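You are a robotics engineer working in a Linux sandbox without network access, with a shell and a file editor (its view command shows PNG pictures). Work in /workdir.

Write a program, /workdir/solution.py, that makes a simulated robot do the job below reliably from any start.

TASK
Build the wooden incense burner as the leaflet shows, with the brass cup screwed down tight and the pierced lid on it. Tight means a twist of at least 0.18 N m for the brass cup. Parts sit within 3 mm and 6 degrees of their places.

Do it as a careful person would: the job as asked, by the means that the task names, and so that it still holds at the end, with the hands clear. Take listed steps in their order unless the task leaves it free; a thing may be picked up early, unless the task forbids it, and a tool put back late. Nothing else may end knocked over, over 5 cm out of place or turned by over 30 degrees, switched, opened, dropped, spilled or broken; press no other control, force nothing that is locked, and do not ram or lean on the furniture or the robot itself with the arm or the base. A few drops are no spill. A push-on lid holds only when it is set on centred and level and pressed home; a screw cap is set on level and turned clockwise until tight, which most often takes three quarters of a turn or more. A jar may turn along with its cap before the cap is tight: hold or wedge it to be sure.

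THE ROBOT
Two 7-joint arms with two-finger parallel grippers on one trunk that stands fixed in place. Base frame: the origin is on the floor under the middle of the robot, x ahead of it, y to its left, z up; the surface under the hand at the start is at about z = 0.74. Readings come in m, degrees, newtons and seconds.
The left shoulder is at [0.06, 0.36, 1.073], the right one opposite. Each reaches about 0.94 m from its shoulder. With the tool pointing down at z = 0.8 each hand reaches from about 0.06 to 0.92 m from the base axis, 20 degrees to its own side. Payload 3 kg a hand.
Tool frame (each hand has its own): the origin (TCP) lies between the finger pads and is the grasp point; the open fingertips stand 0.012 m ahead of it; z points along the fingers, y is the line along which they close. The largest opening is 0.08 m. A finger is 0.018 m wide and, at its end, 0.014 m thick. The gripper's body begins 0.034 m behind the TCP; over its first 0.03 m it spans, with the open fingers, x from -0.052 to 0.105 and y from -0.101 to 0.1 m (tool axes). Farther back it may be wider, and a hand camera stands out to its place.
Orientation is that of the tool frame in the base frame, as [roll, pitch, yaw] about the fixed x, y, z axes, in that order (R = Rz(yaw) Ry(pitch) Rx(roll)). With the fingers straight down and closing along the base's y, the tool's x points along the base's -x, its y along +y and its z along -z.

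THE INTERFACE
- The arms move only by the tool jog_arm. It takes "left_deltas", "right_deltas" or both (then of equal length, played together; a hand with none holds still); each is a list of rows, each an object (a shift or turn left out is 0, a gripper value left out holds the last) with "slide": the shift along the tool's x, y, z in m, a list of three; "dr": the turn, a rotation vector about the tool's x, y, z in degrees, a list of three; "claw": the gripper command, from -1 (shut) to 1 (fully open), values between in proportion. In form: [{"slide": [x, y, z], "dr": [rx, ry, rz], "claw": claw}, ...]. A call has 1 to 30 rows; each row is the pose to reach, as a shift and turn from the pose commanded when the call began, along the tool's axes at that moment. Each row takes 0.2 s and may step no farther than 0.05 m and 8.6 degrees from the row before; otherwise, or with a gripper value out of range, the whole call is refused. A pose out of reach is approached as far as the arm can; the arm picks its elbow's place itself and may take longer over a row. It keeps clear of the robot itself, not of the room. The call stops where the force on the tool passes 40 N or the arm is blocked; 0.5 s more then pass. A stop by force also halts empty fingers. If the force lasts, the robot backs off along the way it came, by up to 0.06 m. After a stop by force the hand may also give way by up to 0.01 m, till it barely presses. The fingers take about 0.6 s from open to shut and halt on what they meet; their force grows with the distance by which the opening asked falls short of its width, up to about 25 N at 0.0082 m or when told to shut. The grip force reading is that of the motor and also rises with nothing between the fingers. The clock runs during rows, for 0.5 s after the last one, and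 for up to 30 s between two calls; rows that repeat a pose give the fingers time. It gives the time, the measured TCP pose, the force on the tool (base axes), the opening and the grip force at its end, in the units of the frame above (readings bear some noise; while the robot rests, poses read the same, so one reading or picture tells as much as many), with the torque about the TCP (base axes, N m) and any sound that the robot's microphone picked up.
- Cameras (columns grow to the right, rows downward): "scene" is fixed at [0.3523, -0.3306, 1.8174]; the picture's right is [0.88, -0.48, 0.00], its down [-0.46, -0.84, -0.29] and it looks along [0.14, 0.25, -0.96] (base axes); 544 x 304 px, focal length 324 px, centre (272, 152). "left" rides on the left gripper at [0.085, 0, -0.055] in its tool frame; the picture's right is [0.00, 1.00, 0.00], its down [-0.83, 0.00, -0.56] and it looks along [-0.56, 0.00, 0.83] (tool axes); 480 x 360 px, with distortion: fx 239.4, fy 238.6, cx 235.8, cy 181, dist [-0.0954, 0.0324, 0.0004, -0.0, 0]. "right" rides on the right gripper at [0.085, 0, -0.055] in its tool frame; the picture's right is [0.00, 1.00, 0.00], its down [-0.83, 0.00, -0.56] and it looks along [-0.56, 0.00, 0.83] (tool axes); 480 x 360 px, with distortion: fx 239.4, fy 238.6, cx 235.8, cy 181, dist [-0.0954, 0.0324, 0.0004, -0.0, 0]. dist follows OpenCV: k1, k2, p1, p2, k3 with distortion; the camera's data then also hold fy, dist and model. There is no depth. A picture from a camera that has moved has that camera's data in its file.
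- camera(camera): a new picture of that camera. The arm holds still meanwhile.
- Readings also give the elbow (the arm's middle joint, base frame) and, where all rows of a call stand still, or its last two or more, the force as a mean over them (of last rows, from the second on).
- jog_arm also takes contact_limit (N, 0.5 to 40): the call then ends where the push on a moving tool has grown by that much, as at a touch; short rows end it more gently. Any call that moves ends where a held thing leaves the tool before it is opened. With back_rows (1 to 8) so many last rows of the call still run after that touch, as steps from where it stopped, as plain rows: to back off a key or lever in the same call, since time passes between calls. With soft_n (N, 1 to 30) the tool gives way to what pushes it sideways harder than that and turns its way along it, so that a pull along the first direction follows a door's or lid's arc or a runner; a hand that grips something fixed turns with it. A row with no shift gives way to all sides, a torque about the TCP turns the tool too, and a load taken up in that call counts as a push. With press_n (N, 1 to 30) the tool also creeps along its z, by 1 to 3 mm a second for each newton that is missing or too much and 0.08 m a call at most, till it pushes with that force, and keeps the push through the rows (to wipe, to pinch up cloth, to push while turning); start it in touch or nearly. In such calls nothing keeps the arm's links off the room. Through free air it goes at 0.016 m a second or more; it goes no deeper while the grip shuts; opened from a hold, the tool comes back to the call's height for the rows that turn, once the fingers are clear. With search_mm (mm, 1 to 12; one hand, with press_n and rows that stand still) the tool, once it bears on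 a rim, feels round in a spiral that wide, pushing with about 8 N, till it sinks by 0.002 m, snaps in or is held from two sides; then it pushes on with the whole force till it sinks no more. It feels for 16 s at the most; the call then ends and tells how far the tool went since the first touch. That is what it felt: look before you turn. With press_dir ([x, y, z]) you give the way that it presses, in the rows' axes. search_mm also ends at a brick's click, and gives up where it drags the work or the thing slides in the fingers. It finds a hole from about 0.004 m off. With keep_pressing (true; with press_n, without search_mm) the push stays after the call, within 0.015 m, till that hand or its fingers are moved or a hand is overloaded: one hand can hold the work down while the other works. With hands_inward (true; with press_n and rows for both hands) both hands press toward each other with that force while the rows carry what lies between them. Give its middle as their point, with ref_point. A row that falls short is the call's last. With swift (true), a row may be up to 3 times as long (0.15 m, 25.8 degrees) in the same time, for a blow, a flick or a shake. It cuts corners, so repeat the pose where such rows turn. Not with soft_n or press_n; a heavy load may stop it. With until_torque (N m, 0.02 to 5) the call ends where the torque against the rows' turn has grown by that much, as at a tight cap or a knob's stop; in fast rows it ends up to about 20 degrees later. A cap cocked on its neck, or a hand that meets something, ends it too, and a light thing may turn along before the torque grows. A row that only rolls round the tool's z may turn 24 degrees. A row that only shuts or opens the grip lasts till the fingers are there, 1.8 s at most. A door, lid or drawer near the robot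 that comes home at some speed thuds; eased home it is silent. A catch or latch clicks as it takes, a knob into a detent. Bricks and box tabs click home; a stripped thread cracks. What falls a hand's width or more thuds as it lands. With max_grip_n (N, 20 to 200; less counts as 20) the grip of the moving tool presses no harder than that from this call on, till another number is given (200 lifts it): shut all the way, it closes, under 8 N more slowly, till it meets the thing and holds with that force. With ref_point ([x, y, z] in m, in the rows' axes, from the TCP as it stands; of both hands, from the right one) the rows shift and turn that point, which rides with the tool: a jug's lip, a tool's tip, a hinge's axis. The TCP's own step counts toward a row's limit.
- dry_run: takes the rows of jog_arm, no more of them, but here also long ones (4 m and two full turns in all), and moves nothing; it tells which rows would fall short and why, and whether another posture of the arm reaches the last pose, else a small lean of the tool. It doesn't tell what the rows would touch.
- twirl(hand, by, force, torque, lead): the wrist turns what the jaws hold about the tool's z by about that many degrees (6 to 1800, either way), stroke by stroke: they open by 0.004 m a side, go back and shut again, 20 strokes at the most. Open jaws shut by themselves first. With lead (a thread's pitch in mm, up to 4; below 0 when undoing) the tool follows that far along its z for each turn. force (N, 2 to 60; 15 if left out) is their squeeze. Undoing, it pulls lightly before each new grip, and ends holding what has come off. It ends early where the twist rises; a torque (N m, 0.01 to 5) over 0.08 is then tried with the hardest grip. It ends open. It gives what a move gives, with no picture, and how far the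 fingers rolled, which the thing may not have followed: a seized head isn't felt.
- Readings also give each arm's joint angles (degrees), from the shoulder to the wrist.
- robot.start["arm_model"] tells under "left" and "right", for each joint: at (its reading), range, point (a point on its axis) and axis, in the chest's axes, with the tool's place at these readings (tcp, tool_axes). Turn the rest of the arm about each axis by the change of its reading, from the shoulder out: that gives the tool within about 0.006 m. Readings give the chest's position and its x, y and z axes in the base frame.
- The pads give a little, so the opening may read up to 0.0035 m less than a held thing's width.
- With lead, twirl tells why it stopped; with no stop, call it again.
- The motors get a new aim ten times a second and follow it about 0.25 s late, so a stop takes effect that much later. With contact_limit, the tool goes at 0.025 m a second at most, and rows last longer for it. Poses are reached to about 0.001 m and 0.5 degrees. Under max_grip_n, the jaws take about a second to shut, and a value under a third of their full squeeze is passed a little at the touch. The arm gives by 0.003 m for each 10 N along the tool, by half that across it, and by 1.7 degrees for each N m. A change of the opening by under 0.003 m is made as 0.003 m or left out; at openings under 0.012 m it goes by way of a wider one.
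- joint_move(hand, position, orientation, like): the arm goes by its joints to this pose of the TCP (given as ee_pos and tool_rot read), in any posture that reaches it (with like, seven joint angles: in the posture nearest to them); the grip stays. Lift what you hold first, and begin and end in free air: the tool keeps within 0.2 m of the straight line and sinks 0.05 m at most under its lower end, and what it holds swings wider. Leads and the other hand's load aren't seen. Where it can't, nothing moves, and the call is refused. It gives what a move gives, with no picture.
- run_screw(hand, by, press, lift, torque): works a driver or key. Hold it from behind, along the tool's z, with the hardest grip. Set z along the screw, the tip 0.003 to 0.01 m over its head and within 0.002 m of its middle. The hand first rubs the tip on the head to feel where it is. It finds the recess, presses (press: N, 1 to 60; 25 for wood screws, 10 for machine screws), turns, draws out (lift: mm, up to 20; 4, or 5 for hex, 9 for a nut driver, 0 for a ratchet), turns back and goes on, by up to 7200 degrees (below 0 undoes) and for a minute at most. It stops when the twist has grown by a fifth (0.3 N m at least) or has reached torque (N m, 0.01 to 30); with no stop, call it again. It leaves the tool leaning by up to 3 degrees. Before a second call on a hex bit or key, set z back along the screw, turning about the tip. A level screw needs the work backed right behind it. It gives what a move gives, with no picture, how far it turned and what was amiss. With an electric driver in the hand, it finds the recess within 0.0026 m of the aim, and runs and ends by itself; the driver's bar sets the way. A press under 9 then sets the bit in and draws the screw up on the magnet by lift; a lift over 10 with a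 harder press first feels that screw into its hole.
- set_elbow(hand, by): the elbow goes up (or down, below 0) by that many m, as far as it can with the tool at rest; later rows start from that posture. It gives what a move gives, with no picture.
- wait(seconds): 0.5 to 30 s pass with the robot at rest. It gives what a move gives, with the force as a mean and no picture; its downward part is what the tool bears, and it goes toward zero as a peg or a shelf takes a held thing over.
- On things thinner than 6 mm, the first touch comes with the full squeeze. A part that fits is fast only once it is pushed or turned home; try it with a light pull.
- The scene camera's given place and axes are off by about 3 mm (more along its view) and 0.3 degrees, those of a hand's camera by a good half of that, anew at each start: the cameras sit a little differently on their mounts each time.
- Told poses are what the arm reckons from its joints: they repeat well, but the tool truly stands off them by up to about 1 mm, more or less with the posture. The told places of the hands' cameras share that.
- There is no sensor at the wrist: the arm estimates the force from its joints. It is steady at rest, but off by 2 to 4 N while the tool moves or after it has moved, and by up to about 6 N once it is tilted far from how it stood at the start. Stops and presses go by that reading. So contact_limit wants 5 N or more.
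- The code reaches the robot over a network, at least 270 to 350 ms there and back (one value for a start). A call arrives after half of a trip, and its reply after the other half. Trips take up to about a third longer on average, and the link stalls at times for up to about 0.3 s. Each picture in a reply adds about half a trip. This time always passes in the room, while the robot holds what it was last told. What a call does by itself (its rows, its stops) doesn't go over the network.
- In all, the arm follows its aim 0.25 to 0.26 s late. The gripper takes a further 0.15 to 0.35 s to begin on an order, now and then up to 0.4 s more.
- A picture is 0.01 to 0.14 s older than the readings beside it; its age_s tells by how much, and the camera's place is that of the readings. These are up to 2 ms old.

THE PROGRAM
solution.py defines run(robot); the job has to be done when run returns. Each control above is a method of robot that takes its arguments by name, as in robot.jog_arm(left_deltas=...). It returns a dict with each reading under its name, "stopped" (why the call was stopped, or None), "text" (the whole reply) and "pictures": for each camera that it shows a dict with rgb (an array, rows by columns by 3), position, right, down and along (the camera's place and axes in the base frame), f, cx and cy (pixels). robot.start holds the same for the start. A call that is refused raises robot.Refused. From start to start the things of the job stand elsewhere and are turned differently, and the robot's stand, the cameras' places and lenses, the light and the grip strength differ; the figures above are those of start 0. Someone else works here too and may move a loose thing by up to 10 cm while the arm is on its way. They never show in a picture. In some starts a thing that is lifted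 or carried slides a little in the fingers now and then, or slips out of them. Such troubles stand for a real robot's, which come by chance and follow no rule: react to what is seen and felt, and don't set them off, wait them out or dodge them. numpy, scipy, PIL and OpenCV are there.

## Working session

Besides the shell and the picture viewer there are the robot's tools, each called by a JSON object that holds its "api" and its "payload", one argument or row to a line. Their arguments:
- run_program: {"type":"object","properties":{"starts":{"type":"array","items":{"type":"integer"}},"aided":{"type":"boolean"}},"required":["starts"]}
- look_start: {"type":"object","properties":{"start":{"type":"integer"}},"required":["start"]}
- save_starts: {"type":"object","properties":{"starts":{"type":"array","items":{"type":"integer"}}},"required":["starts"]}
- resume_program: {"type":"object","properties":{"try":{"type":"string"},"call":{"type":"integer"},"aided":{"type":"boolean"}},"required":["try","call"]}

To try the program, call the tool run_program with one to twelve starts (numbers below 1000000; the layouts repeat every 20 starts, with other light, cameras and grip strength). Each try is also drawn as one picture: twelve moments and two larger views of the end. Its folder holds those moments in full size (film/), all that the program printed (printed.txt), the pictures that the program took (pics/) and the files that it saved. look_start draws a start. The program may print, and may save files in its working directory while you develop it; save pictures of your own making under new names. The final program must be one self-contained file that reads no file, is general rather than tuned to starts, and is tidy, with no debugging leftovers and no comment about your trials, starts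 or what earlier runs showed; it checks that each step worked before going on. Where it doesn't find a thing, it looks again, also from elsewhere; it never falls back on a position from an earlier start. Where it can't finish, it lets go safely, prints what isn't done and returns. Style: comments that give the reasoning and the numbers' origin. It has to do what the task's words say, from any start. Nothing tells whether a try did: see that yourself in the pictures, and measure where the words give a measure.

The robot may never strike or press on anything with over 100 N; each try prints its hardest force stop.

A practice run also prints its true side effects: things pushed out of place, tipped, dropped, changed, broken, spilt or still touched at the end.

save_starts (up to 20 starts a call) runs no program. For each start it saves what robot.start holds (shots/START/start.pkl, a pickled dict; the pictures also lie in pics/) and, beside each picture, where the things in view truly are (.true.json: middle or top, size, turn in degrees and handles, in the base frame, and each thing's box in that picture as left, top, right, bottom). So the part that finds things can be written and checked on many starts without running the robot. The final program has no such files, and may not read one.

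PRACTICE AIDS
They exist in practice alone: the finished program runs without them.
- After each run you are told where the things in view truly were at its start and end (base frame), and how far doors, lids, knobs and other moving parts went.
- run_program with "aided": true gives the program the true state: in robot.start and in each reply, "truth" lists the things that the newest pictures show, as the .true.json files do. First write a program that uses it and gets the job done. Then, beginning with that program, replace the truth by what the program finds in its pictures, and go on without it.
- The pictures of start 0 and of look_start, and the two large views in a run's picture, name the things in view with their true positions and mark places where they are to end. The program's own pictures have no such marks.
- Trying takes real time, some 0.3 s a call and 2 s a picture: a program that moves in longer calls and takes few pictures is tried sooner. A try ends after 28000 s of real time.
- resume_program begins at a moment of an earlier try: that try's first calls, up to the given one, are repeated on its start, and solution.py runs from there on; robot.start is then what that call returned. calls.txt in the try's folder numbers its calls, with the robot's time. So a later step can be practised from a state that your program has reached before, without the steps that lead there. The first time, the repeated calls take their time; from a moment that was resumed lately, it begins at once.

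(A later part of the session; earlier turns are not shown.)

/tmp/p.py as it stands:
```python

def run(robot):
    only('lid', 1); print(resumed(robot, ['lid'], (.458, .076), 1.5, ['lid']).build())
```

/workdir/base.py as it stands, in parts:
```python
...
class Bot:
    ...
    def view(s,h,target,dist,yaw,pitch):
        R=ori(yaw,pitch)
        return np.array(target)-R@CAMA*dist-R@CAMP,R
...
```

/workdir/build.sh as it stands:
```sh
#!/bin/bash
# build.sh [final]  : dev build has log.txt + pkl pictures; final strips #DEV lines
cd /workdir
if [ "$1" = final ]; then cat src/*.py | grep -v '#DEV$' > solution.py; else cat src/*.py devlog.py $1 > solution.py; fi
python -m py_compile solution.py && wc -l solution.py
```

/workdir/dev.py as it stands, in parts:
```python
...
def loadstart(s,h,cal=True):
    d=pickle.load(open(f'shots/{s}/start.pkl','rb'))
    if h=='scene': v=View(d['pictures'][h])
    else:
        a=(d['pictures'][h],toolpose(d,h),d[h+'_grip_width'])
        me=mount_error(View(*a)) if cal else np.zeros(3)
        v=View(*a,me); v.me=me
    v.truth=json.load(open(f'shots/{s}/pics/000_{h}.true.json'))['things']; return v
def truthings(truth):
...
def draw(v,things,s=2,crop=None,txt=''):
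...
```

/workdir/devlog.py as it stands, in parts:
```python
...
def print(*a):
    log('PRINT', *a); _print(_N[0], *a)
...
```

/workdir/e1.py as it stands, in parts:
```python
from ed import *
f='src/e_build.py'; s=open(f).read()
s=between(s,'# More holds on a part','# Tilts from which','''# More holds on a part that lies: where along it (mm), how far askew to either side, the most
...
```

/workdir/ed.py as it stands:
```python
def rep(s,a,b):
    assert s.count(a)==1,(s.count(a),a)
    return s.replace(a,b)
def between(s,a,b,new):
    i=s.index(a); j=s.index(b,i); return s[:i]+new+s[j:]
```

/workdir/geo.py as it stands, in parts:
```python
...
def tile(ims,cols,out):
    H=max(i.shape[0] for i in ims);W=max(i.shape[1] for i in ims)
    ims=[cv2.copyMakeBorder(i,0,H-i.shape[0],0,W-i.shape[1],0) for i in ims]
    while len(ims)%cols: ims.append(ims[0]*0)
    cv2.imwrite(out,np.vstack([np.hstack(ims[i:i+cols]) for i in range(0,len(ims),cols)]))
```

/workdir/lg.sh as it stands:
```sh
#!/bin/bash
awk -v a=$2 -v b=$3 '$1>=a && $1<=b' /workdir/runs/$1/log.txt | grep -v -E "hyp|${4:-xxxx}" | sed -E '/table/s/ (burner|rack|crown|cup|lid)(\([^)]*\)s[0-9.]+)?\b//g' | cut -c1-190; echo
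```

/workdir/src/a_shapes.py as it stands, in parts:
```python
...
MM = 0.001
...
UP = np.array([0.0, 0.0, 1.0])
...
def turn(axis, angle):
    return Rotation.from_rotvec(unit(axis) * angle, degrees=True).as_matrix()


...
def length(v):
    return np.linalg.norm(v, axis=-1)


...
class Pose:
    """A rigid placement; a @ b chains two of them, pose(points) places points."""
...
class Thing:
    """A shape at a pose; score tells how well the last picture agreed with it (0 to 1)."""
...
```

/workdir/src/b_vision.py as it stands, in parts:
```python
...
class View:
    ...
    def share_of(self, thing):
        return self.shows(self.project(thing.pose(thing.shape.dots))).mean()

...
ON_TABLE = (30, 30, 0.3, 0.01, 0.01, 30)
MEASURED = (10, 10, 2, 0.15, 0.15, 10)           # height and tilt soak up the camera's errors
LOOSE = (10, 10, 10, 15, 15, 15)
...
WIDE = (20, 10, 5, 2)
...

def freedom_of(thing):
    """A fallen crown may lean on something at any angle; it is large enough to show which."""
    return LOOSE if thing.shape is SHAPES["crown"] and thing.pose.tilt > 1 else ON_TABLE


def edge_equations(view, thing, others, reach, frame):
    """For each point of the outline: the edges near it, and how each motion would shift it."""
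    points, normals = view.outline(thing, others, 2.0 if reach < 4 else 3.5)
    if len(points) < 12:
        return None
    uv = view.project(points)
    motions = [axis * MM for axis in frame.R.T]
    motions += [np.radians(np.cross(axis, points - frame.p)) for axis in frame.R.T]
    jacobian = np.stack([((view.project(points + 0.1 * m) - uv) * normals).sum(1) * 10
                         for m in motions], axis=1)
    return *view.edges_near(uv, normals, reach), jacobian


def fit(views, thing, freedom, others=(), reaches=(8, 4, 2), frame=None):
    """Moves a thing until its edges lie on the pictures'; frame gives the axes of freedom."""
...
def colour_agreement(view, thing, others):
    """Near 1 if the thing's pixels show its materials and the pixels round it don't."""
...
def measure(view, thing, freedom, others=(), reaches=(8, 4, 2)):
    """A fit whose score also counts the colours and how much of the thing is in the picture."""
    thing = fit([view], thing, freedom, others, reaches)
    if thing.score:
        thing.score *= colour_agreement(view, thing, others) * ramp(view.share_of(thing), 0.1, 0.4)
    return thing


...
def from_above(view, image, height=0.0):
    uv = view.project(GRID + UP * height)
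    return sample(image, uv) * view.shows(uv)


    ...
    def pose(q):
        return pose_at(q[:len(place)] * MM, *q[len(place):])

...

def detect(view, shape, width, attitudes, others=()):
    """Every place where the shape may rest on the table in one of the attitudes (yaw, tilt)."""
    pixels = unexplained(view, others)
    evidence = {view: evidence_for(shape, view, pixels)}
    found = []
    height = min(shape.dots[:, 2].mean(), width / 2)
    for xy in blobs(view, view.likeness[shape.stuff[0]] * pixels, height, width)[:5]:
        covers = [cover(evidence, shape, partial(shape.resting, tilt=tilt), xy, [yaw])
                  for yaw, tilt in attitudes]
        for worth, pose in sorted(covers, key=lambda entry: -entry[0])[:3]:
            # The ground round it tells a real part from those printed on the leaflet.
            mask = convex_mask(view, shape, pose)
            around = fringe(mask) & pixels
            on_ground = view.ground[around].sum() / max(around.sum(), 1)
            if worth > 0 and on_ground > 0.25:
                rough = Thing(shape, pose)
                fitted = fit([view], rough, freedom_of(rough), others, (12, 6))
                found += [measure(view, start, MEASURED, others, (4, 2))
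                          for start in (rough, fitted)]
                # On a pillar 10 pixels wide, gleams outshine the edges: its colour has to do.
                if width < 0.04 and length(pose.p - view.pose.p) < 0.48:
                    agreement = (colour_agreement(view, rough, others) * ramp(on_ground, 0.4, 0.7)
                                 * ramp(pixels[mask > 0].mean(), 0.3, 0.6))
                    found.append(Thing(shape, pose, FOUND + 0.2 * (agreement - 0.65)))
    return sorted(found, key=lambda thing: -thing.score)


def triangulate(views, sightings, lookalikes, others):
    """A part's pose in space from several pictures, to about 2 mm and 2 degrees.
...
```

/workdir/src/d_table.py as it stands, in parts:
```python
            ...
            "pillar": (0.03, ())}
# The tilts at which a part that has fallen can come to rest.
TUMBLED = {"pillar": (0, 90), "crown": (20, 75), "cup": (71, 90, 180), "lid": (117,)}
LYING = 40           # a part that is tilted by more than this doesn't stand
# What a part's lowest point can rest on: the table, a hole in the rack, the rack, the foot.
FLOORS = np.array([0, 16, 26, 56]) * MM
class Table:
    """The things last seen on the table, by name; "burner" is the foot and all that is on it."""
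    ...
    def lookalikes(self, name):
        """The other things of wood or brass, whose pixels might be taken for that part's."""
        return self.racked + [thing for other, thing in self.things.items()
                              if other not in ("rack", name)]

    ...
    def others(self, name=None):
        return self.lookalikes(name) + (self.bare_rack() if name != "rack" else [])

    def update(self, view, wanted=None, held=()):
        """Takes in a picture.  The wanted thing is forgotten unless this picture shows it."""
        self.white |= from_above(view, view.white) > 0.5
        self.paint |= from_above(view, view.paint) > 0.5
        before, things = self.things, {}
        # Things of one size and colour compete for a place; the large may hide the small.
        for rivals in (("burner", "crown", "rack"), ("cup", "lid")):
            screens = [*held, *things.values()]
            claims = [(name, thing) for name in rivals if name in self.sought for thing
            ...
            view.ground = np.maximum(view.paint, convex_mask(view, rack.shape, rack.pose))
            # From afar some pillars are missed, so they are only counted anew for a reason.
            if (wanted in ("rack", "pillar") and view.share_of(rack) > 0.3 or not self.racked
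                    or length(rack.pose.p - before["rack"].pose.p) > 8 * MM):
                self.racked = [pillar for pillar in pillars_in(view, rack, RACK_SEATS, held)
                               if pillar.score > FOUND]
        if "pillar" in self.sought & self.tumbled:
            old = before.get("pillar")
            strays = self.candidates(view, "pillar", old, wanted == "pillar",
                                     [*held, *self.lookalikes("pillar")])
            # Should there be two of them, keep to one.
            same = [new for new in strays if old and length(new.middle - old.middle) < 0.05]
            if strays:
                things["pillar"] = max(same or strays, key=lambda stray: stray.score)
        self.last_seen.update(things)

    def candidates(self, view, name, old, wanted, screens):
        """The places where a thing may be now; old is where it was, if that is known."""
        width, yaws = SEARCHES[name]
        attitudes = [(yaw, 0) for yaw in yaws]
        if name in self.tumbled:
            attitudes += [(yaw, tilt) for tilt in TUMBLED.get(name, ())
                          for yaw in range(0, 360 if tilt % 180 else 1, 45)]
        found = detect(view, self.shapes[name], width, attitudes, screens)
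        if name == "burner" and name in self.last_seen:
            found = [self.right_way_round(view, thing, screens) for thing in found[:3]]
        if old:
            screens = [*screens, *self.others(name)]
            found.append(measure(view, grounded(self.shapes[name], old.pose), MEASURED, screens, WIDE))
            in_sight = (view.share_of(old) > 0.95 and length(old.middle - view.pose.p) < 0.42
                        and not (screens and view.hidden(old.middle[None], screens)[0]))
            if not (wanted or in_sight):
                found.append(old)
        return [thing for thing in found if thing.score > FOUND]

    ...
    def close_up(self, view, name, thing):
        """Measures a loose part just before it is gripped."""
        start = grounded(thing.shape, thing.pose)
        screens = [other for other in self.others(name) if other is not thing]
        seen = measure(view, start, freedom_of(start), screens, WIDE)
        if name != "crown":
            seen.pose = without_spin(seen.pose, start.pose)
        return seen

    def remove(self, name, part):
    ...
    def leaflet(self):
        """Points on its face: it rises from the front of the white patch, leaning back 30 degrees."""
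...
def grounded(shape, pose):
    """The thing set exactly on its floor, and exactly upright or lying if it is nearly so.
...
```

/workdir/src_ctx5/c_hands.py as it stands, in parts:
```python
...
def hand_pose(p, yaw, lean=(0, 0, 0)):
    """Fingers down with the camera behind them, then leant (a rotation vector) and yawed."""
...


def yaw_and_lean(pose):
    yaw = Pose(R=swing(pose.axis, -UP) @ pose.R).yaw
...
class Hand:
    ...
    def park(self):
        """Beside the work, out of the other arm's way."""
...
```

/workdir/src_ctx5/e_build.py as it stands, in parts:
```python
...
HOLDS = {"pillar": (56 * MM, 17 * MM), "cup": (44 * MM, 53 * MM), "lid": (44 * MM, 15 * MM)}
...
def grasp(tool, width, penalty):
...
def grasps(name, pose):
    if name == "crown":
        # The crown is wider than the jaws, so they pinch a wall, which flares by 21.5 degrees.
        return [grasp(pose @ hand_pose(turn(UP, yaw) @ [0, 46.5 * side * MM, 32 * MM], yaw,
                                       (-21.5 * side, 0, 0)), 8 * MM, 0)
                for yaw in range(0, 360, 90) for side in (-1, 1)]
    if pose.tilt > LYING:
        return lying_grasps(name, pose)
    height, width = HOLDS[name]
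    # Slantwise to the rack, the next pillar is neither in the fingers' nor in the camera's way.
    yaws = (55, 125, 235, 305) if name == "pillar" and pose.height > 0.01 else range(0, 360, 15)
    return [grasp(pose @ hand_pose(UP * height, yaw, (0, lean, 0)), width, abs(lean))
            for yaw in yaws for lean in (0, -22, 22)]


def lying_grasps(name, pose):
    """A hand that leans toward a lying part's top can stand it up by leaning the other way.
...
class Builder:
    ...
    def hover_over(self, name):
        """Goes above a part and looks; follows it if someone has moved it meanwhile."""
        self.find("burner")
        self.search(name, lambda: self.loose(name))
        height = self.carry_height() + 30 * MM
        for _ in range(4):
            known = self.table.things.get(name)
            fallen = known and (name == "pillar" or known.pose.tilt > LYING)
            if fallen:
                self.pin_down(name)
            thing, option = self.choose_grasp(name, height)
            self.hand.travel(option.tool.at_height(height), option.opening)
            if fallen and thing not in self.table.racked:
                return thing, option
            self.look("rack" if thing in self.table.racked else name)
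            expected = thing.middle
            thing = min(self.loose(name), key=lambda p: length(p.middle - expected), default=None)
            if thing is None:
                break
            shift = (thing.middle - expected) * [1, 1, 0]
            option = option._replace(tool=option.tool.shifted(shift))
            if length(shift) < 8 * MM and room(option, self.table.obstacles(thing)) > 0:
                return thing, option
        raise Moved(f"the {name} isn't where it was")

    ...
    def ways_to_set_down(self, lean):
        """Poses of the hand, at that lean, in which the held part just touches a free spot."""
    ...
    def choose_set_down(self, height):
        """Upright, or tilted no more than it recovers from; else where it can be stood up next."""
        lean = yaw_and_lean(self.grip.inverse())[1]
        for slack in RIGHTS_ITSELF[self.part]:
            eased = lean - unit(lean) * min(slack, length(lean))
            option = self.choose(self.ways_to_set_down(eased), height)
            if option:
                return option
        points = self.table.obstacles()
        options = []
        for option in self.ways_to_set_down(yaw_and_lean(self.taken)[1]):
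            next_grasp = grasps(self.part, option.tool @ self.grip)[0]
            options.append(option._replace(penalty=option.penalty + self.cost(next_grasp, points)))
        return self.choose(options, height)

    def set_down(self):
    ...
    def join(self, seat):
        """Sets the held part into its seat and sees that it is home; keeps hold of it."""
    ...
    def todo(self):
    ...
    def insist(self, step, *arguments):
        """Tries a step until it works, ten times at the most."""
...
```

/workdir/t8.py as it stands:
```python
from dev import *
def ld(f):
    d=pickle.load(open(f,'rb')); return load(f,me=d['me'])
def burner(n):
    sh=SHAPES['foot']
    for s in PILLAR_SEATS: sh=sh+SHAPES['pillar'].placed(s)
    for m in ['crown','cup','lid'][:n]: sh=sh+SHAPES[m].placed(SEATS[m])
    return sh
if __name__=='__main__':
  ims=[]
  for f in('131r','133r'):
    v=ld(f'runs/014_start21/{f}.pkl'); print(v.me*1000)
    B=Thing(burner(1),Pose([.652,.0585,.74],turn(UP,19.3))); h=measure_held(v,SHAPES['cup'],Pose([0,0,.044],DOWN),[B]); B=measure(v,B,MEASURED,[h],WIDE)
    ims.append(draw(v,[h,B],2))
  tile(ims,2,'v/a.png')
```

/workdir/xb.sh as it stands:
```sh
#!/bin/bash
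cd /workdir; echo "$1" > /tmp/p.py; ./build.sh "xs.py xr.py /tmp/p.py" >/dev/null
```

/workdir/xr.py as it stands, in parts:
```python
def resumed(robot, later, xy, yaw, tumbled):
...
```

View /workdir/v/a.png

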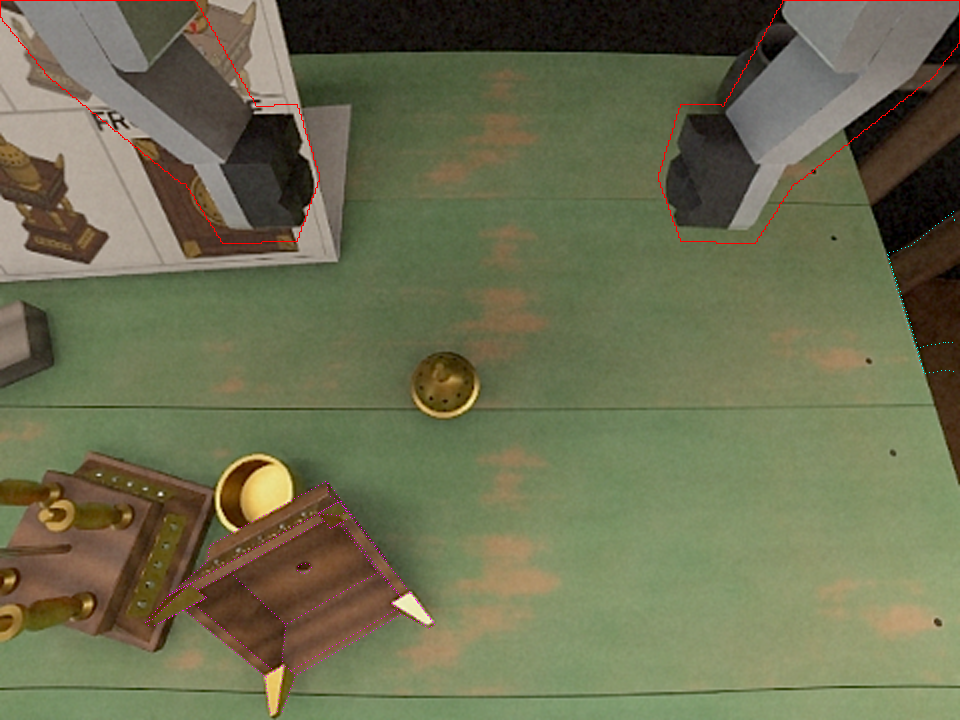

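```bash
cd /workdir && export OMP_NUM_THREADS=1 OPENBLAS_NUM_THREADS=1 && cat > /tmp/e.py <<'EOF'
from ed import *
p='src/b_vision.py'; s=open(p).read()
s=between(s,'def freedom_of(thing):','def edge_equations(','')
s=rep(s,'def detect(view, shape, width, attitudes, others=()):','def detect(view, shape, width, attitudes, others=(), freedom=ON_TABLE):')
s=rep(s,'''                fitted = fit([view], rough, freedom_of(rough), others, (12, 6))
                found += [measure(view, start, MEASURED, others, (4, 2))
                          for start in (rough, fitted)]
''','''                found += [measure(view, start, MEASURED, others, (4, 2))
                          for start in (rough, fit([view], rough, freedom, others, (12, 6)))]
''')
s=rep(s,'''    return sorted(found, key=lambda thing: -thing.score)


def triangulate''','''    # Tilted at will and half out of the picture, a model fits the room's furniture too.
    found = [thing for thing in found if thing.pose.tilt < 3 or view.share_of(thing) > 0.75]
    return sorted(found, key=lambda thing: -thing.score)


def triangulate''')
open(p,'w').write(s)
p='src/d_table.py'; s=open(p).read()
s=rep(s,'''# The tilts at which a part that has fallen can come to rest.
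TUMBLED = {"pillar": (0, 90), "crown": (20, 75),''','''# The tilts at which a part that has fallen can come to rest; the crown may also lean on things.
TUMBLED = {"pillar": (0, 90), "crown": (15, 35, 55, 75),''')
s=rep(s,'''            strays = self.candidates(view, "pillar", old, wanted == "pillar",
                                     [*held, *self.lookalikes("pillar")])
''','''            strays = self.candidates(view, "pillar", old, wanted == "pillar", held)
''')
s=rep(s,'''        found = detect(view, self.shapes[name], width, attitudes, screens)
''','''            if name in ("crown", "pillar"):          # else taken as a piece of what they touch
                screens = [*screens, *self.lookalikes(name)]
        freedom = LOOSE if self.may_lean(name) else ON_TABLE
        found = detect(view, self.shapes[name], width, attitudes, screens, freedom)
''')
s=rep(s,'''    def update(self, view''','''    def may_lean(self, name):
        """Only the crown is large enough for one picture to tell its tilt, to about a degree."""
        return name == "crown" and name in self.tumbled

    def update(self, view''')
s=rep(s,'''        start = grounded(thing.shape, thing.pose)
        screens = [other for other in self.others(name) if other is not thing]
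        seen = measure(view, start, freedom_of(start), screens, WIDE)
''','''        screens = [other for other in self.others(name) if other is not thing]
        if self.may_lean(name):
            thing = fit([view], thing, LOOSE, screens, WIDE)
        start = grounded(thing.shape, thing.pose)
        seen = measure(view, start, ON_TABLE, screens, WIDE)
''')
open(p,'w').write(s)
p='src/e_build.py'; s=open(p).read()
s=rep(s,'''    if pose.tilt > LYING:
        return lying_grasps(name, pose)
    height, width = HOLDS[name]
''','''    height, width = HOLDS[name]
    if pose.tilt > UPSIDE_DOWN:
        # Only the cup can stand on its head.  Any nearer its rim, the palm would meet its base.
        return [grasp(hand_pose(pose(UP * 26 * MM), yaw, (0, 45, 0)), width, 0)
                for yaw in range(0, 360, 15)]
    if pose.tilt > LYING:
        return lying_grasps(name, pose)
''')
s=rep(s,'''            fallen = known and (name == "pillar" or known.pose.tilt > LYING)
''','''            fallen = known and name != "crown" and (name == "pillar" or known.pose.tilt > LYING)
''')
s=rep(s,'''        options = []
        for option in self.ways_to_set_down(yaw_and_lean(self.taken)[1]):
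''','''        options = []
        lean = yaw_and_lean(self.taken)[1]
        if (self.taken @ self.grip).tilt > UPSIDE_DOWN:
            lean = (0, -30, 0)                           # onto its side, as far as the camera lets
        for option in self.ways_to_set_down(lean):
''')
open(p,'w').write(s)
p='src/d_table.py'; s=open(p).read()
s=rep(s,'''LYING = 40           # a part that is tilted by more than this doesn't stand
''','''LYING, UPSIDE_DOWN = 40, 150         # the tilts from which on a part counts as that
''')
open(p,'w').write(s)
EOF
python /tmp/e.py; ./build.sh; python names.py; ls t*.py | tr '\n' ' '; grep -l "loadstart" t*.py; for s in 112 118 104 117; do grep -a "table" runs/042_start$s/log.txt | grep -o "^[0-9]* \|burner([^)]*)" | tr '\n' ' ' | grep -o "[0-9]*  burner([^)]*)" | awk -v s=$s '{print s,$0}' | awk '($1==112&&$2>200&&$2<220)||($1==118&&$2>136&&$2<150)||($1!=112&&$1!=118&&$2>157&&$2<170)'; done; for s in 112:202 118:136 104:157 117:159; do sed -n "$((${s#*:})),$((${s#*:}+5))p" runs/042_start${s%:*}/calls.txt | cut -c1-70; done
```

```text
1795 solution.py
unused set()
t1.py t10.py t11.py t12.py t13.py t14.py t15.py t16.py t17.py t18.py t19.py t2.py t20.py t21.py t22.py t23.py t24.py t25.py t26.py t27.py t3.py t4.py t5.py t6.py t7.py t8.py t9.py t1.py
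t21.py
t4.py
112 206  burner(531.2 78.5 740.6 y76.3 t0.1)
112 215  burner(531.3 78.0 742.1 y76.2 t0.1)
112 218  burner(529.7 79.0 741.2 y76.3 t0.2)
118 140  burner(406.0 93.8 740.7 y-1.9 t0.2)
118 148  burner(406.2 93.3 741.3 y-1.9 t0.2)
104 161  burner(629.4 72.1 740.3 y21.3 t0.1)
104 166  burner(628.1 71.3 740.3 y21.3 t0.1)
104 169  burner(629.4 71.1 740.5 y21.2 t0.1)
117 163  burner(460.8 72.3 739.7 y7.6 t0.0)
117 167  burner(460.1 70.9 739.5 y7.7 t0.1)
202 356.5 s jog_arm
203 357.9 s jog_arm
204 359.1 s jog_arm
205 361.4 s jog_arm
206 361.6 s camera
207 365.2 s jog_arm
136 230.9 s jog_arm
137 232.5 s jog_arm
138 234.0 s jog_arm
139 236.5 s jog_arm
140 236.8 s camera
141 239.9 s jog_arm
157 272.6 s jog_arm
158 274.4 s jog_arm
159 275.7 s jog_arm
160 277.5 s jog_arm
161 277.9 s camera
162 281.1 s jog_arm
159 280.7 s jog_arm
160 282.3 s jog_arm
161 283.8 s jog_arm
162 285.6 s jog_arm
163 285.9 s camera
164 289.0 s jog_arm
```

```bash
cd /workdir && export OMP_NUM_THREADS=1 OPENBLAS_NUM_THREADS=1 && cat > t28.py <<'EOF'
from t10 import *
if len(sys.argv)>1: exec(''.join(open(f).read() for f in sorted(glob.glob(sys.argv[1]+'/*.py'))))
import collections
C=collections.Counter()
vs=[(f,) for f in sorted(glob.glob('runs/042_*/00[0-9]?.pkl')+glob.glob('runs/03[67]_*/00[0-9]?.pkl'))]+[(s,h) for s in sorted(os.listdir('shots')) for h in ('left','right')]
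for k in vs:
    v=ld(k[0]) if len(k)==1 else loadstart(*k)
    if not v.truth: continue
    T=Table(); T.update(v); tr={t.name:t for t in truthings(v.truth)}
    for n in ('burner','crown','rack','cup','lid'):
        t=tr.get('foot' if n=='burner' else n); got=T.things.get(n)
        if got and t and length((got.pose.p-t.pose.p)[:2])<.01: C[n,'ok']+=1
        elif got: C[n,'false']+=1; print(k,n,got.pose.p,got.score,t and t.pose.p)
        elif t and v.share_of(t)>.9 and length(t.middle-v.pose.p)<.5: C[n,'miss']+=1
print(sorted(C.items()))
EOF
python t28.py src_ctx5; python t28.py; ./xb.sh "def run(robot): print(resumed(robot, ['crown'], (.531,.078), 76.3, ['crown']).build())"
```

```text
('runs/036_start100/007r.pkl',) rack [0.52 0.17 0.74] 0.8360399420430655 None
('runs/036_start103/005r.pkl',) rack [0.67 0.24 0.74] 0.5490140772855617 None
('runs/036_start108/003r.pkl',) rack [0.62 0.12 0.74] 0.7985325079747791 None
('runs/036_start108/005r.pkl',) rack [0.61 0.09 0.74] 0.8085629787434112 None
('runs/037_start100/007r.pkl',) rack [0.52 0.17 0.74] 0.8350570317543519 None
('runs/037_start103/005r.pkl',) rack [0.67 0.18 0.74] 0.728081479095259 None
('runs/037_start103/009l.pkl',) lid [ 0.74 -0.45  0.74] 0.826854695740169 [ 0.74 -0.43  0.74]
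('runs/037_start110/003r.pkl',) rack [0.6  0.12 0.74] 0.5241695788209696 None
('runs/037_start110/005r.pkl',) rack [0.6  0.12 0.74] 0.7113372836008542 None
('runs/042_start110/003r.pkl',) rack [0.6  0.12 0.74] 0.49812505263514895 None
('runs/042_start110/005r.pkl',) rack [0.6  0.12 0.74] 0.7132081613162784 None
('runs/042_start118/003r.pkl',) crown [0.42 0.07 0.74] 0.48411501176825344 [ 0.34 -0.09  0.74]
('11', 'left') rack [0.72 0.26 0.74] 0.484990624004414 None
('11', 'right') rack [0.72 0.26 0.74] 0.46610604640962733 None
('6', 'left') rack [0.64 0.33 0.74] 0.8170151153310862 None
('6', 'right') rack [0.64 0.33 0.74] 0.6993835722139783 None
[(('burner', 'ok'), 79), (('crown', 'false'), 1), (('crown', 'ok'), 59), (('cup', 'miss'), 4), (('cup', 'ok'), 60), (('lid', 'false'), 1), (('lid', 'ok'), 58), (('rack', 'false'), 14), (('rack', 'ok'), 47)]
('runs/036_start100/007r.pkl',) rack [0.52 0.17 0.74] 0.8360399420430655 None
('runs/036_start103/005r.pkl',) rack [0.67 0.24 0.74] 0.5490140772855617 None
('runs/036_start108/003r.pkl',) rack [0.62 0.12 0.74] 0.7985325079747791 None
('runs/036_start108/005r.pkl',) rack [0.61 0.09 0.74] 0.8085629787434112 None
('runs/037_start100/007r.pkl',) rack [0.52 0.17 0.74] 0.8350570317543519 None
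('runs/037_start103/005r.pkl',) rack [0.67 0.18 0.74] 0.728081479095259 None
('runs/037_start103/009l.pkl',) lid [ 0.74 -0.45  0.74] 0.826854695740169 [ 0.74 -0.43  0.74]
('runs/037_start110/003r.pkl',) rack [0.6  0.12 0.74] 0.5241695788209696 None
('runs/037_start110/005r.pkl',) rack [0.6  0.12 0.74] 0.7113372836008542 None
('runs/042_start110/003r.pkl',) rack [0.6  0.12 0.74] 0.49812505263514895 None
('runs/042_start110/005r.pkl',) rack [0.6  0.12 0.74] 0.7132081613162784 None
('runs/042_start118/003r.pkl',) crown [0.42 0.07 0.74] 0.48411501176825344 [ 0.34 -0.09  0.74]
('11', 'left') rack [0.72 0.26 0.74] 0.484990624004414 None
('11', 'right') rack [0.72 0.26 0.74] 0.46610604640962733 None
('6', 'left') rack [0.64 0.33 0.74] 0.8170151153310862 None
('6', 'right') rack [0.64 0.33 0.74] 0.6993835722139783 None
[(('burner', 'ok'), 79), (('crown', 'false'), 1), (('crown', 'ok'), 59), (('cup', 'miss'), 4), (('cup', 'ok'), 60), (('lid', 'false'), 1), (('lid', 'ok'), 58), (('rack', 'false'), 14), (('rack', 'ok'), 47)]
```

{"api": "resume_program", "payload": {
  "try": "042_start112",
  "call": 205,
  "aided": true
}}

```text
start 112: the program ran to its end; ended at 911 s after 277 calls; force stops 1, the hardest at 40 N; side effects: none; picture: runs/043_start112/film.png
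truly, at the start (base frame, m): burner foot middle [0.531, 0.079, 0.806], turned 76.0 degrees; brass pillar middle [0.629, 0.347, 0.791], turned -64.0 degrees; brass pillar middle [0.649, 0.305, 0.791], turned -64.0 degrees; brass pillar middle [0.669, 0.264, 0.791], turned -64.0 degrees; brass pillar middle [0.69, 0.223, 0.791], turned -64.0 degrees; burner crown middle [0.53, -0.191, 0.77], turned 127.0 degrees; pierced lid middle [0.659, -0.163, 0.766], turned 169.0 degrees; brass cup middle [0.565, -0.043, 0.766], turned -89.0 degrees; pillar rack middle [0.659, 0.285, 0.753], turned -64.0 degrees; leaflet middle [0.86, 0.151, 0.873], turned -87.0 degrees
truly, at the end (base frame, m): burner foot middle [0.531, 0.079, 0.806], turned 76.0 degrees; brass pillar middle [0.511, 0.113, 0.821], turned 106.0 degrees; brass pillar middle [0.497, 0.059, 0.821], turned -178.0 degrees; brass pillar middle [0.565, 0.1, 0.821], turned -88.0 degrees; brass pillar middle [0.552, 0.045, 0.821], turned -18.0 degrees; burner crown middle [0.573, -0.1, 0.77], turned -120.0 degrees; pierced lid middle [0.672, -0.169, 0.766], turned 167.0 degrees; brass cup middle [0.595, 0.007, 0.766], turned -86.0 degrees; pillar rack middle [0.659, 0.285, 0.753], turned -64.0 degrees
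58 Setback: held like this, the crown can't be brought to its seat.
79 Setback: held like this, the crown can't be brought to its seat.
103 Setback: the right hand didn't get through (stopped in row 5 (right hand): the force on the tool passed its limit at 40 N (the readings are from after the stop); the commanded pose is now the measured one).
134 Setback: held like this, the crown can't be brought to its seat.
155 Setback: held like this, the crown can't be brought to its seat.
176 Setback: held like this, the crown can't be brought to its seat.
197 Setback: held like this, the crown can't be brought to its seat.
218 Setback: held like this, the crown can't be brought to its seat.
239 Setback: held like this, the crown can't be brought to its seat.
262 Setback: held like this, the crown can't be brought to its seat.
273 ['crown']
```

```bash
cd /workdir && ./lg.sh 043_start112 0 135 | cut -c1-200 | head -70
```

```text
0 table None racked []
0 table None racked []
4 table None racked []
6 table None racked []
8 table None racked []
10 table None racked []
12 table racked []
14 table None racked []
16 table None racked []
19 table None racked []
21 table None racked []
23 table None racked []
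25 table None racked []
27 table None racked []
29 choose left -19.9 26 (539.1 -66.0 826.2 y-60.3 t24.3) 3
31 table racked []
34 close crown (531.8 -71.4 770.3 y-150.6 t46.0)s0.68
37 grip crown 0.0055 (-0.0 -30.8 46.9 y-269.9 t21.6)
39 choose left -11.0 91 (550.0 -140.0 772.3 y0.1 t21.6) 152
42 down (549.3 -139.6 793.5 y0.5 t21.0) [-1.4, -0.2, -3.3] stopped in row 8 (left hand): the force on the tool changed by as much as was asked; the commanded pose now lies on the row's line,
47 table racked []
47 truth ('crown', [0.549, -0.188, 0.77], -180.0, 0)
49 choose right -9.4 -59 (549.8 -235.6 772.5 y0.4 t21.4) 6
51 table racked []
51 truth ('crown', [0.549, -0.188, 0.77], -180.0, 0)
54 close crown (549.1 -188.9 740.1 y0.6 t0.0)s0.76
57 grip crown 0.0055 (-0.3 31.4 47.4 y0.2 t21.5)
58 no choice right 0
58 PRINT Setback: held like this, the crown can't be brought to its seat.
61 choose right -11.5 -97 (510.0 -180.0 772.6 y-30.0 t21.5) 160
64 down (510.0 -180.3 772.7 y-30.2 t21.5) [-2.1, -1.1, 2.2] None
69 table racked []
69 truth ('crown', [0.533, -0.141, 0.77], 150.0, 0)
70 choose right -9.7 -15 (492.5 -116.5 771.9 y59.8 t21.4) 6
72 table racked []
72 truth ('crown', [0.533, -0.141, 0.77], 150.0, 0)
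75 close crown (533.1 -140.4 739.9 y-30.2 t0.0)s0.85
78 grip crown 0.0055 (0.3 -31.4 47.3 y89.9 t21.5)
79 no choice right 0
79 PRINT Setback: held like this, the crown can't be brought to its seat.
82 choose right -13.9 15 (510.0 -100.0 772.5 y90.0 t21.5) 160
85 down (511.8 -99.3 809.2 y89.0 t23.4) [-4.5, -3.1, 8.9] stopped in row 5 (right hand): the force on the tool changed by as much as was asked; the commanded pose now lies on the row's line,
90 table racked []
91 choose right -17.7 -84 (563.9 -76.3 822.7 y-9.1 t20.2) 4
93 table racked []
96 close crown (561.4 -89.8 767.6 y-99.2 t41.6)s0.82
99 grip crown 0.0055 (0.1 -31.5 45.9 y-269.8 t21.5)
101 choose right -12.5 17 (550.0 -100.0 771.2 y90.0 t21.5) 160
103   >> jog_arm stopped in row 5 (right hand): the force on the tool passed its limit at 40 N (the readings are from after the stop); the commanded pose is now the me
103 PRINT Setback: the right hand didn't get through (stopped in row 5 (right hand): the force on the tool passed its limit at 40 N (the readings are from after the stop); the commanded pose
106 choose right -12.9 -13 (550.0 -100.0 771.2 y60.0 t21.5) 160
109 down (550.1 -99.8 777.2 y59.9 t21.5) [-2.1, -1.1, -3.1] stopped in row 15 (right hand): the force on the tool changed by as much as was asked; the commanded pose now lies on the row's li
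114 table racked []
114 truth ('crown', [0.59, -0.122, 0.77], -109.0, 0)
116 table None racked []
116 truth ('crown', [0.59, -0.122, 0.77], -109.0, 0)
118 table None racked []
118 truth ('crown', [0.59, -0.122, 0.77], -109.0, 0)
120 table None racked []
120 truth ('crown', [0.59, -0.122, 0.77], -109.0, 0)
122 table None racked []
122 truth ('crown', [0.59, -0.122, 0.77], -109.0, 0)
124 table None racked []
124 truth ('crown', [0.59, -0.122, 0.77], -109.0, 0)
125 choose right -9.5 -2 (544.9 -106.3 772.3 y71.1 t21.5) 6
127 table racked []
127 truth ('crown', [0.59, -0.122, 0.77], -109.0, 0)
130 close crown (589.6 -121.5 740.1 y-19.0 t0.0)s0.70
133 grip crown 0.0055 (-0.4 -31.3 46.5 y90.0 t21.5)
134 no choice right 0
```

View /workdir/runs/043_start112/film.png

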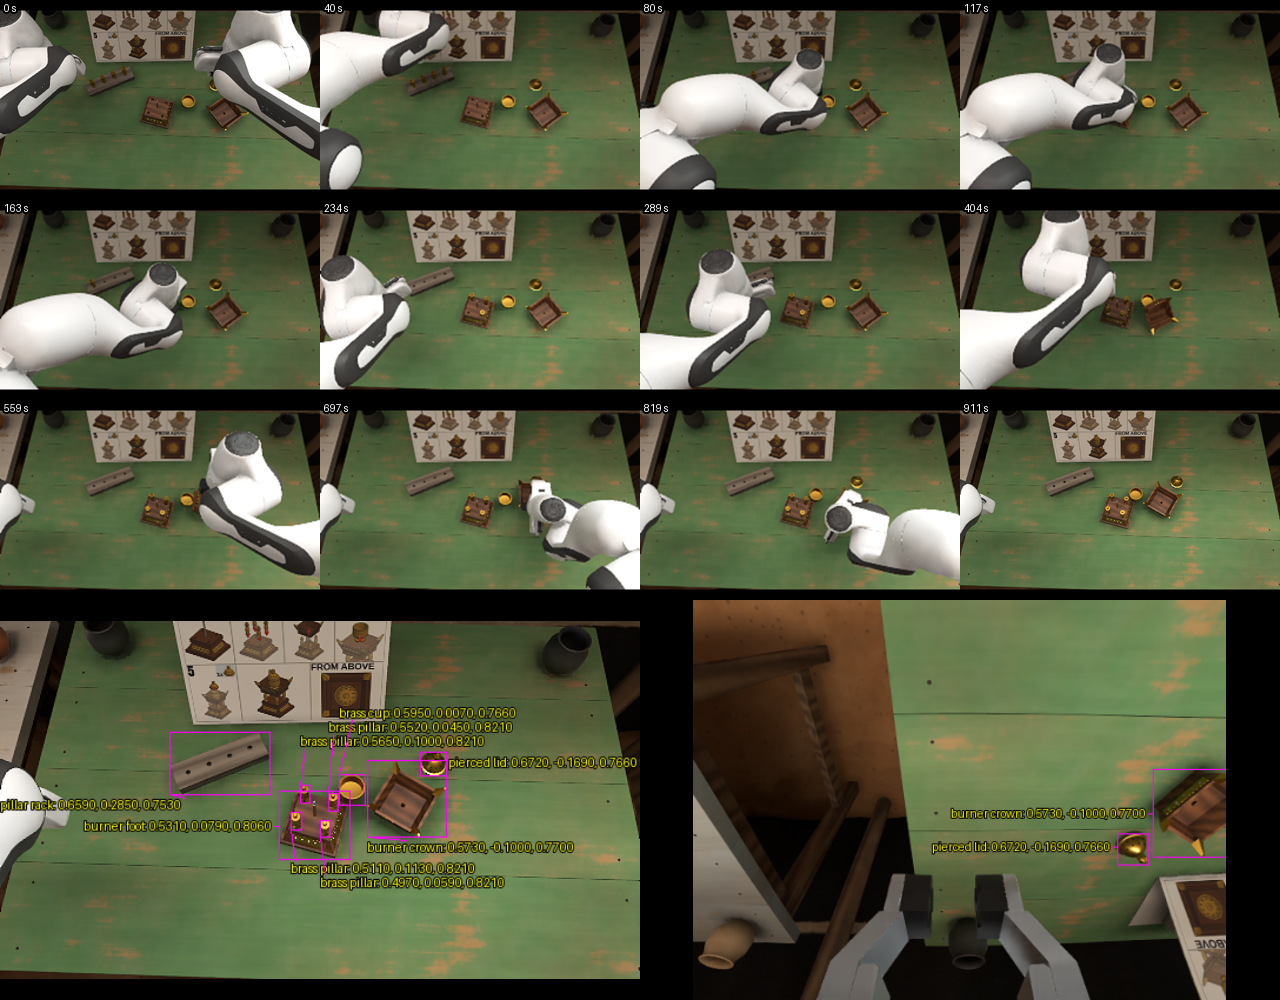

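```bash
cd /workdir && grep -a "table" runs/043_start112/log.txt | head -22 | cut -c1-170; cat runs/043_start112/solution.py | tail -3
```

```text
0 table None burner rack(659.9 283.8 738.8 y-63.8 t0.1)s0.62 racked []
0 table None rack(659.7 287.1 737.6 y-63.9 t0.1)s0.66 racked []
4 table None rack(660.1 284.4 739.0 y-244.1 t0.1)s0.81 crown(532.4 -72.1 770.0 y-150.4 t46.0)s0.68 racked []
6 table None rack(660.6 284.6 738.2 y-244.0 t0.1)s0.81 crown racked []
8 table None rack crown racked []
10 table None rack(659.6 283.7 738.4 y-244.2 t0.0)s0.88 burner(530.9 77.5 739.6 y75.9 t0.2)s0.74 crown racked []
12 table burner rack(661.6 285.8 737.1 y-244.2 t0.2)s0.90 crown(531.1 -72.1 768.7 y-150.5 t45.8)s0.68 racked []
14 table None rack crown racked []
16 table None rack crown(532.2 -72.0 769.7 y-150.5 t46.0)s0.70 racked []
19 table None rack crown(531.0 -70.0 769.5 y-150.2 t45.8)s0.76 racked []
21 table None rack crown(530.8 -70.3 768.7 y-150.3 t44.3)s0.84 racked []
23 table None rack crown racked []
25 table None rack crown racked []
27 table None rack burner(529.8 78.8 742.0 y76.2 t0.2)s0.81 crown(530.8 -70.4 770.6 y-150.1 t45.8)s0.61 racked []
31 table crown rack burner crown(531.2 -70.7 770.2 y-150.4 t46.1)s0.69 racked []
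47 table crown rack burner crown(549.4 -189.1 740.4 y0.4 t0.1)s0.67 racked []
51 table crown rack crown(548.9 -188.3 739.7 y0.6 t0.0)s0.88 burner racked []
69 table crown rack crown(532.7 -139.8 739.8 y59.8 t0.1)s0.89 burner racked []
72 table crown rack crown(532.9 -140.5 739.9 y-30.2 t0.0)s0.89 burner racked []
90 table crown rack crown(561.7 -89.6 767.8 y-99.1 t41.7)s0.88 burner racked []
93 table crown rack crown(561.4 -89.4 767.1 y-99.2 t41.5)s0.89 burner racked []
114 table crown rack crown(589.2 -121.8 740.4 y71.1 t0.5)s0.81 racked []
        return orig(n, pose)[0 if picks[0] else 1:]
    lying_grasps = g; Builder.pick = p
def run(robot): print(resumed(robot, ['crown'], (.531,.078), 76.3, ['crown']).build())
```

```bash
cd /workdir && export OMP_NUM_THREADS=1 OPENBLAS_NUM_THREADS=1 && cat > /tmp/t.py <<'EOF'
from t10 import *
T=Table(); sh=burner(0); old=Thing(sh,Pose([.531,.078,.74],turn(UP,76.3)),.8); ims=[]
for f in sorted(glob.glob('runs/043_start112/*.pkl')):
    if int(f[-8:-5])>55: break
    v=ld(f); T.white |= from_above(v, v.white) > 0.5; T.paint |= from_above(v, v.paint) > 0.5
    a=fit([v],old,MEASURED,[],WIDE); r=detect(v,sh,.11,[(y,0) for y in (0,30,60)])
    print(f[-8:-4],(v.me/MM).round(1),round(v.opening,3),'share %.2f d %.2f edge %.2f col %.2f det %.2f'%(v.share_of(old),length(old.middle-v.pose.p),a.score,colour_agreement(v,a,[]),r[0].score if r else 0))
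    if f[-8:-4] in('000l','000r','012l','012r','014r','014l'): ims.append(draw(v,[a],1,txt=f[-8:-4]))
L=T.leaflet(); print(L[L[:,2]<.745][::6,:2].round(2).tolist())
im=np.dstack([T.white*255,T.paint*120+T.white*135,T.white*255]).astype(np.uint8)[::-1,::-1]; im=cv2.resize(im,(480,360),interpolation=0)
tile(ims[:5]+[im],3,'v/a.png')
EOF
python /tmp/t.py
```

```text
000l [ 0.8  0.6 -3.4] 0.08 share 0.19 d 0.55 edge 0.80 col 0.98 det 0.24
000r [-0.4  0.2 -1. ] 0.08 share 1.00 d 0.26 edge 0.83 col 1.00 det 0.84
004l [ 0.8  0.6 -3.4] 0.08 share 1.00 d 0.31 edge 0.78 col 0.80 det 0.62
006l [ 0.8  0.6 -3.4] 0.08 share 1.00 d 0.35 edge 0.79 col 0.81 det 0.64
008l [ 0.8  0.6 -3.4] 0.08 share 0.83 d 0.47 edge 0.74 col 0.94 det 0.70
010l [ 0.9  0.6 -3.5] 0.08 share 0.54 d 0.44 edge 0.81 col 0.98 det 0.82
012l [ 0.8  0.6 -3.4] 0.08 share 1.00 d 0.29 edge 0.82 col 0.84 det 0.69
014l [ 0.8  0.7 -3.5] 0.08 share 1.00 d 0.35 edge 0.79 col 0.73 det 0.58
016l [ 0.8  0.6 -3.4] 0.08 share 1.00 d 0.31 edge 0.79 col 0.82 det 0.64
019r [-0.5  0.7 -1.1] 0.08 share 1.00 d 0.37 edge 0.82 col 1.00 det 0.82
021r [-0.6  0.2 -1. ] 0.08 share 0.92 d 0.47 edge 0.76 col 1.00 det 0.76
023r [-0.5  0.3 -1. ] 0.08 share 0.30 d 0.53 edge 0.57 col 0.68 det 0.16
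025r [-0.6  0.2 -1. ] 0.08 share 0.00 d 0.61 edge 0.00 col 0.00 det 0.00
027r [-0.6  0.3 -1. ] 0.08 share 0.81 d 0.42 edge 0.83 col 0.94 det 0.79
031l [ 0.8  0.6 -3.4] 0.028 share 0.28 d 0.24 edge 0.82 col 1.00 det 0.12
034l [ 0.8  0.6 -3.4] 0.028 share 0.21 d 0.15 edge 0.74 col 1.00 det 0.10
047l [ 0.8  0.6 -3.4] 0.017 share 0.86 d 0.33 edge 0.75 col 0.94 det 0.71
051r [-0.6  0.3 -1. ] 0.028 share 1.00 d 0.40 edge 0.75 col 1.00 det 0.77
054r [-0.6  0.3 -1. ] 0.028 share 0.08 d 0.36 edge 0.82 col 0.55 det 0.11
[[0.8, -0.05], [0.79, -0.02], [0.79, 0.01], [0.79, 0.04], [0.79, 0.07], [0.79, 0.1], [0.79, 0.13], [0.79, 0.16], [0.78, 0.19], [0.78, 0.22], [0.78, 0.25], [0.78, 0.28], [0.77, 0.31], [0.77, 0.34], [0.95, 0.56]]
```

View /workdir/v/a.png

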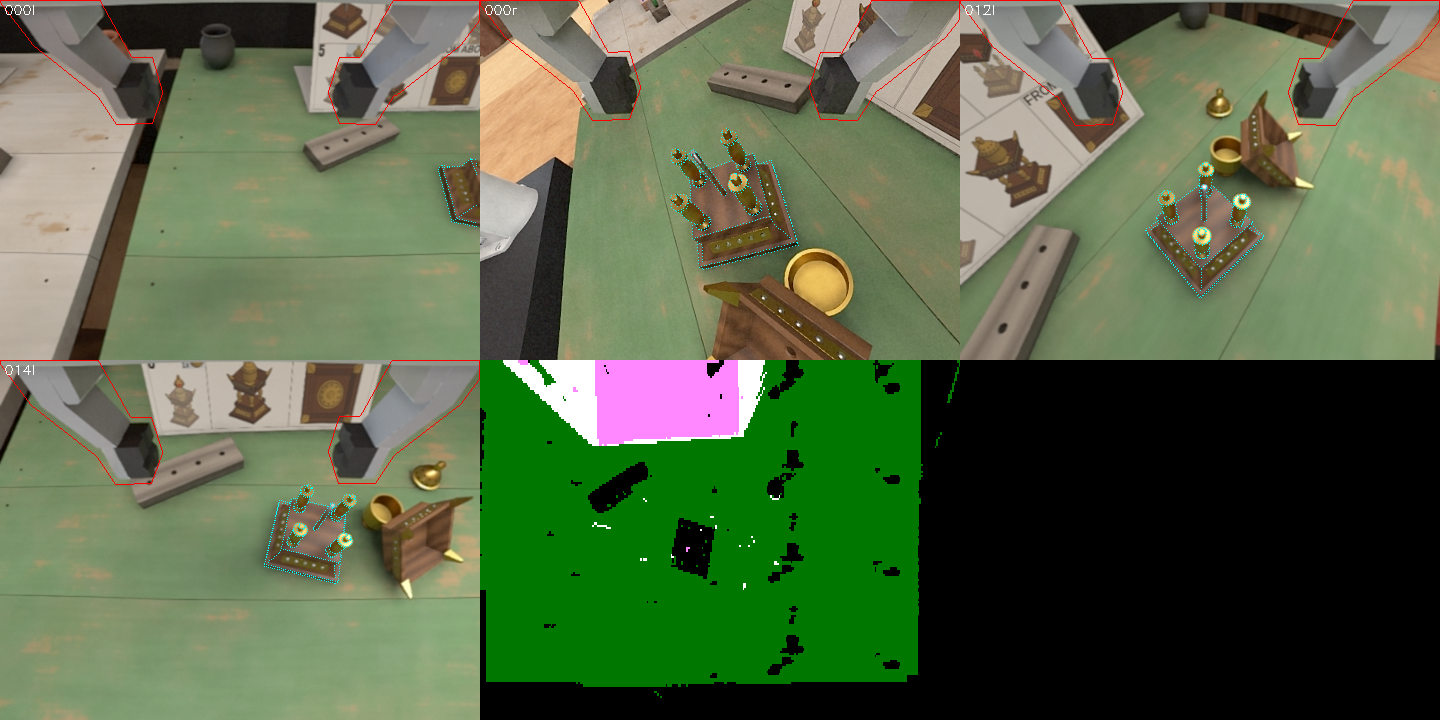

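```bash
cd /workdir && cat >> xr.py <<'EOF'
def auto(robot):
    p = robot.start['left_ee_pos'], robot.start['right_ee_pos']; t = robot.start['time_s']
    A, B = ['crown', 'cup', 'screwing', 'lid'], ['cup', 'screwing', 'lid']
    cases = {361.4: (A, (.531, .078), 76.3, ['crown']), 236.5: (A, (.406, .0935), -1.9, ['crown']), 277.5: (B, (.629, .0715), 21.3, ['cup']), 285.6: (B, (.4605, .0715), 7.6, ['cup'])}
    b = resumed(robot, *cases[min(cases, key=lambda k: abs(k - t))])
    print(b.insist(b.advance), b.todo()); b.hand.park()
EOF
./xb.sh "run = auto"
```

```text
(no output)
```

{"api": "resume_program", "payload": {
  "try": "042_start112",
  "call": 205,
  "aided": true
}}

```text
start 112: the program ran to its end; ended at 466 s after 54 calls; force stops 0; side effects: none; picture: runs/044_start112/film.png
truly, at the start (base frame, m): burner foot middle [0.531, 0.079, 0.806], turned 76.0 degrees; brass pillar middle [0.629, 0.347, 0.791], turned -64.0 degrees; brass pillar middle [0.649, 0.305, 0.791], turned -64.0 degrees; brass pillar middle [0.669, 0.264, 0.791], turned -64.0 degrees; brass pillar middle [0.69, 0.223, 0.791], turned -64.0 degrees; burner crown middle [0.53, -0.191, 0.77], turned 127.0 degrees; pierced lid middle [0.659, -0.163, 0.766], turned 169.0 degrees; brass cup middle [0.565, -0.043, 0.766], turned -89.0 degrees; pillar rack middle [0.659, 0.285, 0.753], turned -64.0 degrees; leaflet middle [0.86, 0.151, 0.873], turned -87.0 degrees
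truly, at the end (base frame, m): burner foot middle [0.531, 0.079, 0.806], turned 76.0 degrees; brass pillar middle [0.511, 0.113, 0.821], turned 106.0 degrees; brass pillar middle [0.497, 0.058, 0.821], turned -178.0 degrees; brass pillar middle [0.552, 0.045, 0.821], turned -17.0 degrees; burner crown middle [0.532, 0.079, 0.877], turned -104.0 degrees; pierced lid middle [0.659, -0.163, 0.766], turned 169.0 degrees; brass cup middle [0.569, -0.041, 0.766], turned -86.0 degrees; pillar rack middle [0.659, 0.285, 0.753], turned -64.0 degrees
48 True ['cup', 'screwing', 'lid']
```

{"api": "resume_program", "payload": {
  "try": "042_start118",
  "call": 139,
  "aided": true
}}

```text
start 118: the program ran to its end; ended at 332 s after 49 calls; force stops 0; side effects: none; picture: runs/045_start118/film.png
truly, at the start (base frame, m): burner foot middle [0.406, 0.093, 0.806], turned -2.0 degrees; brass pillar middle [0.436, 0.354, 0.791], turned -78.0 degrees; brass pillar middle [0.446, 0.309, 0.791], turned -78.0 degrees; brass pillar middle [0.456, 0.264, 0.791], turned -78.0 degrees; brass pillar middle [0.465, 0.219, 0.791], turned -78.0 degrees; burner crown middle [0.341, -0.087, 0.77], turned -161.0 degrees; pierced lid middle [0.545, -0.252, 0.766], turned -105.0 degrees; brass cup middle [0.595, -0.003, 0.766], turned 48.0 degrees; pillar rack middle [0.451, 0.286, 0.753], turned -78.0 degrees; leaflet middle [0.81, 0.075, 0.873], turned -91.0 degrees
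truly, at the end (base frame, m): burner foot middle [0.406, 0.093, 0.806], turned -2.0 degrees; burner crown middle [0.406, 0.093, 0.877], turned 88.0 degrees; pierced lid middle [0.545, -0.252, 0.766], turned -105.0 degrees; brass cup middle [0.596, -0.003, 0.766], turned 47.0 degrees; pillar rack middle [0.451, 0.286, 0.753], turned -78.0 degrees
43 True ['cup', 'screwing', 'lid']
```

{"api": "resume_program", "payload": {
  "try": "042_start104",
  "call": 160,
  "aided": true
}}

```text
start 104: the program ran to its end; ended at 441 s after 78 calls; force stops 0; side effects: burner cup was dropped, not set down; burner crown was dropped, not set down; picture: runs/046_start104/film.png
truly, at the start (base frame, m): burner foot middle [0.627, 0.072, 0.806], turned 21.0 degrees; brass pillar middle [0.531, 0.34, 0.791], turned -82.0 degrees; brass pillar middle [0.538, 0.294, 0.791], turned -82.0 degrees; brass pillar middle [0.545, 0.249, 0.791], turned -82.0 degrees; brass pillar middle [0.552, 0.203, 0.791], turned -82.0 degrees; burner crown middle [0.649, -0.152, 0.77], turned 97.0 degrees; pierced lid middle [0.402, -0.091, 0.766], turned 109.0 degrees; brass cup middle [0.654, -0.32, 0.766], turned -40.0 degrees; pillar rack middle [0.542, 0.271, 0.753], turned -82.0 degrees; leaflet middle [0.899, 0.028, 0.873], turned -87.0 degrees
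truly, at the end (base frame, m): burner foot middle [0.628, 0.072, 0.806], turned 21.0 degrees; brass pillar middle [0.592, 0.088, 0.821], turned -101.0 degrees; brass pillar middle [0.644, 0.108, 0.821], turned -94.0 degrees; burner crown middle [0.629, 0.072, 0.877], turned 112.0 degrees; pierced lid middle [0.402, -0.091, 0.766], turned 109.0 degrees; brass cup middle [0.628, 0.072, 0.891], turned 107.0 degrees; pillar rack middle [0.542, 0.271, 0.753], turned -82.0 degrees
72 True ['screwing', 'lid']
```

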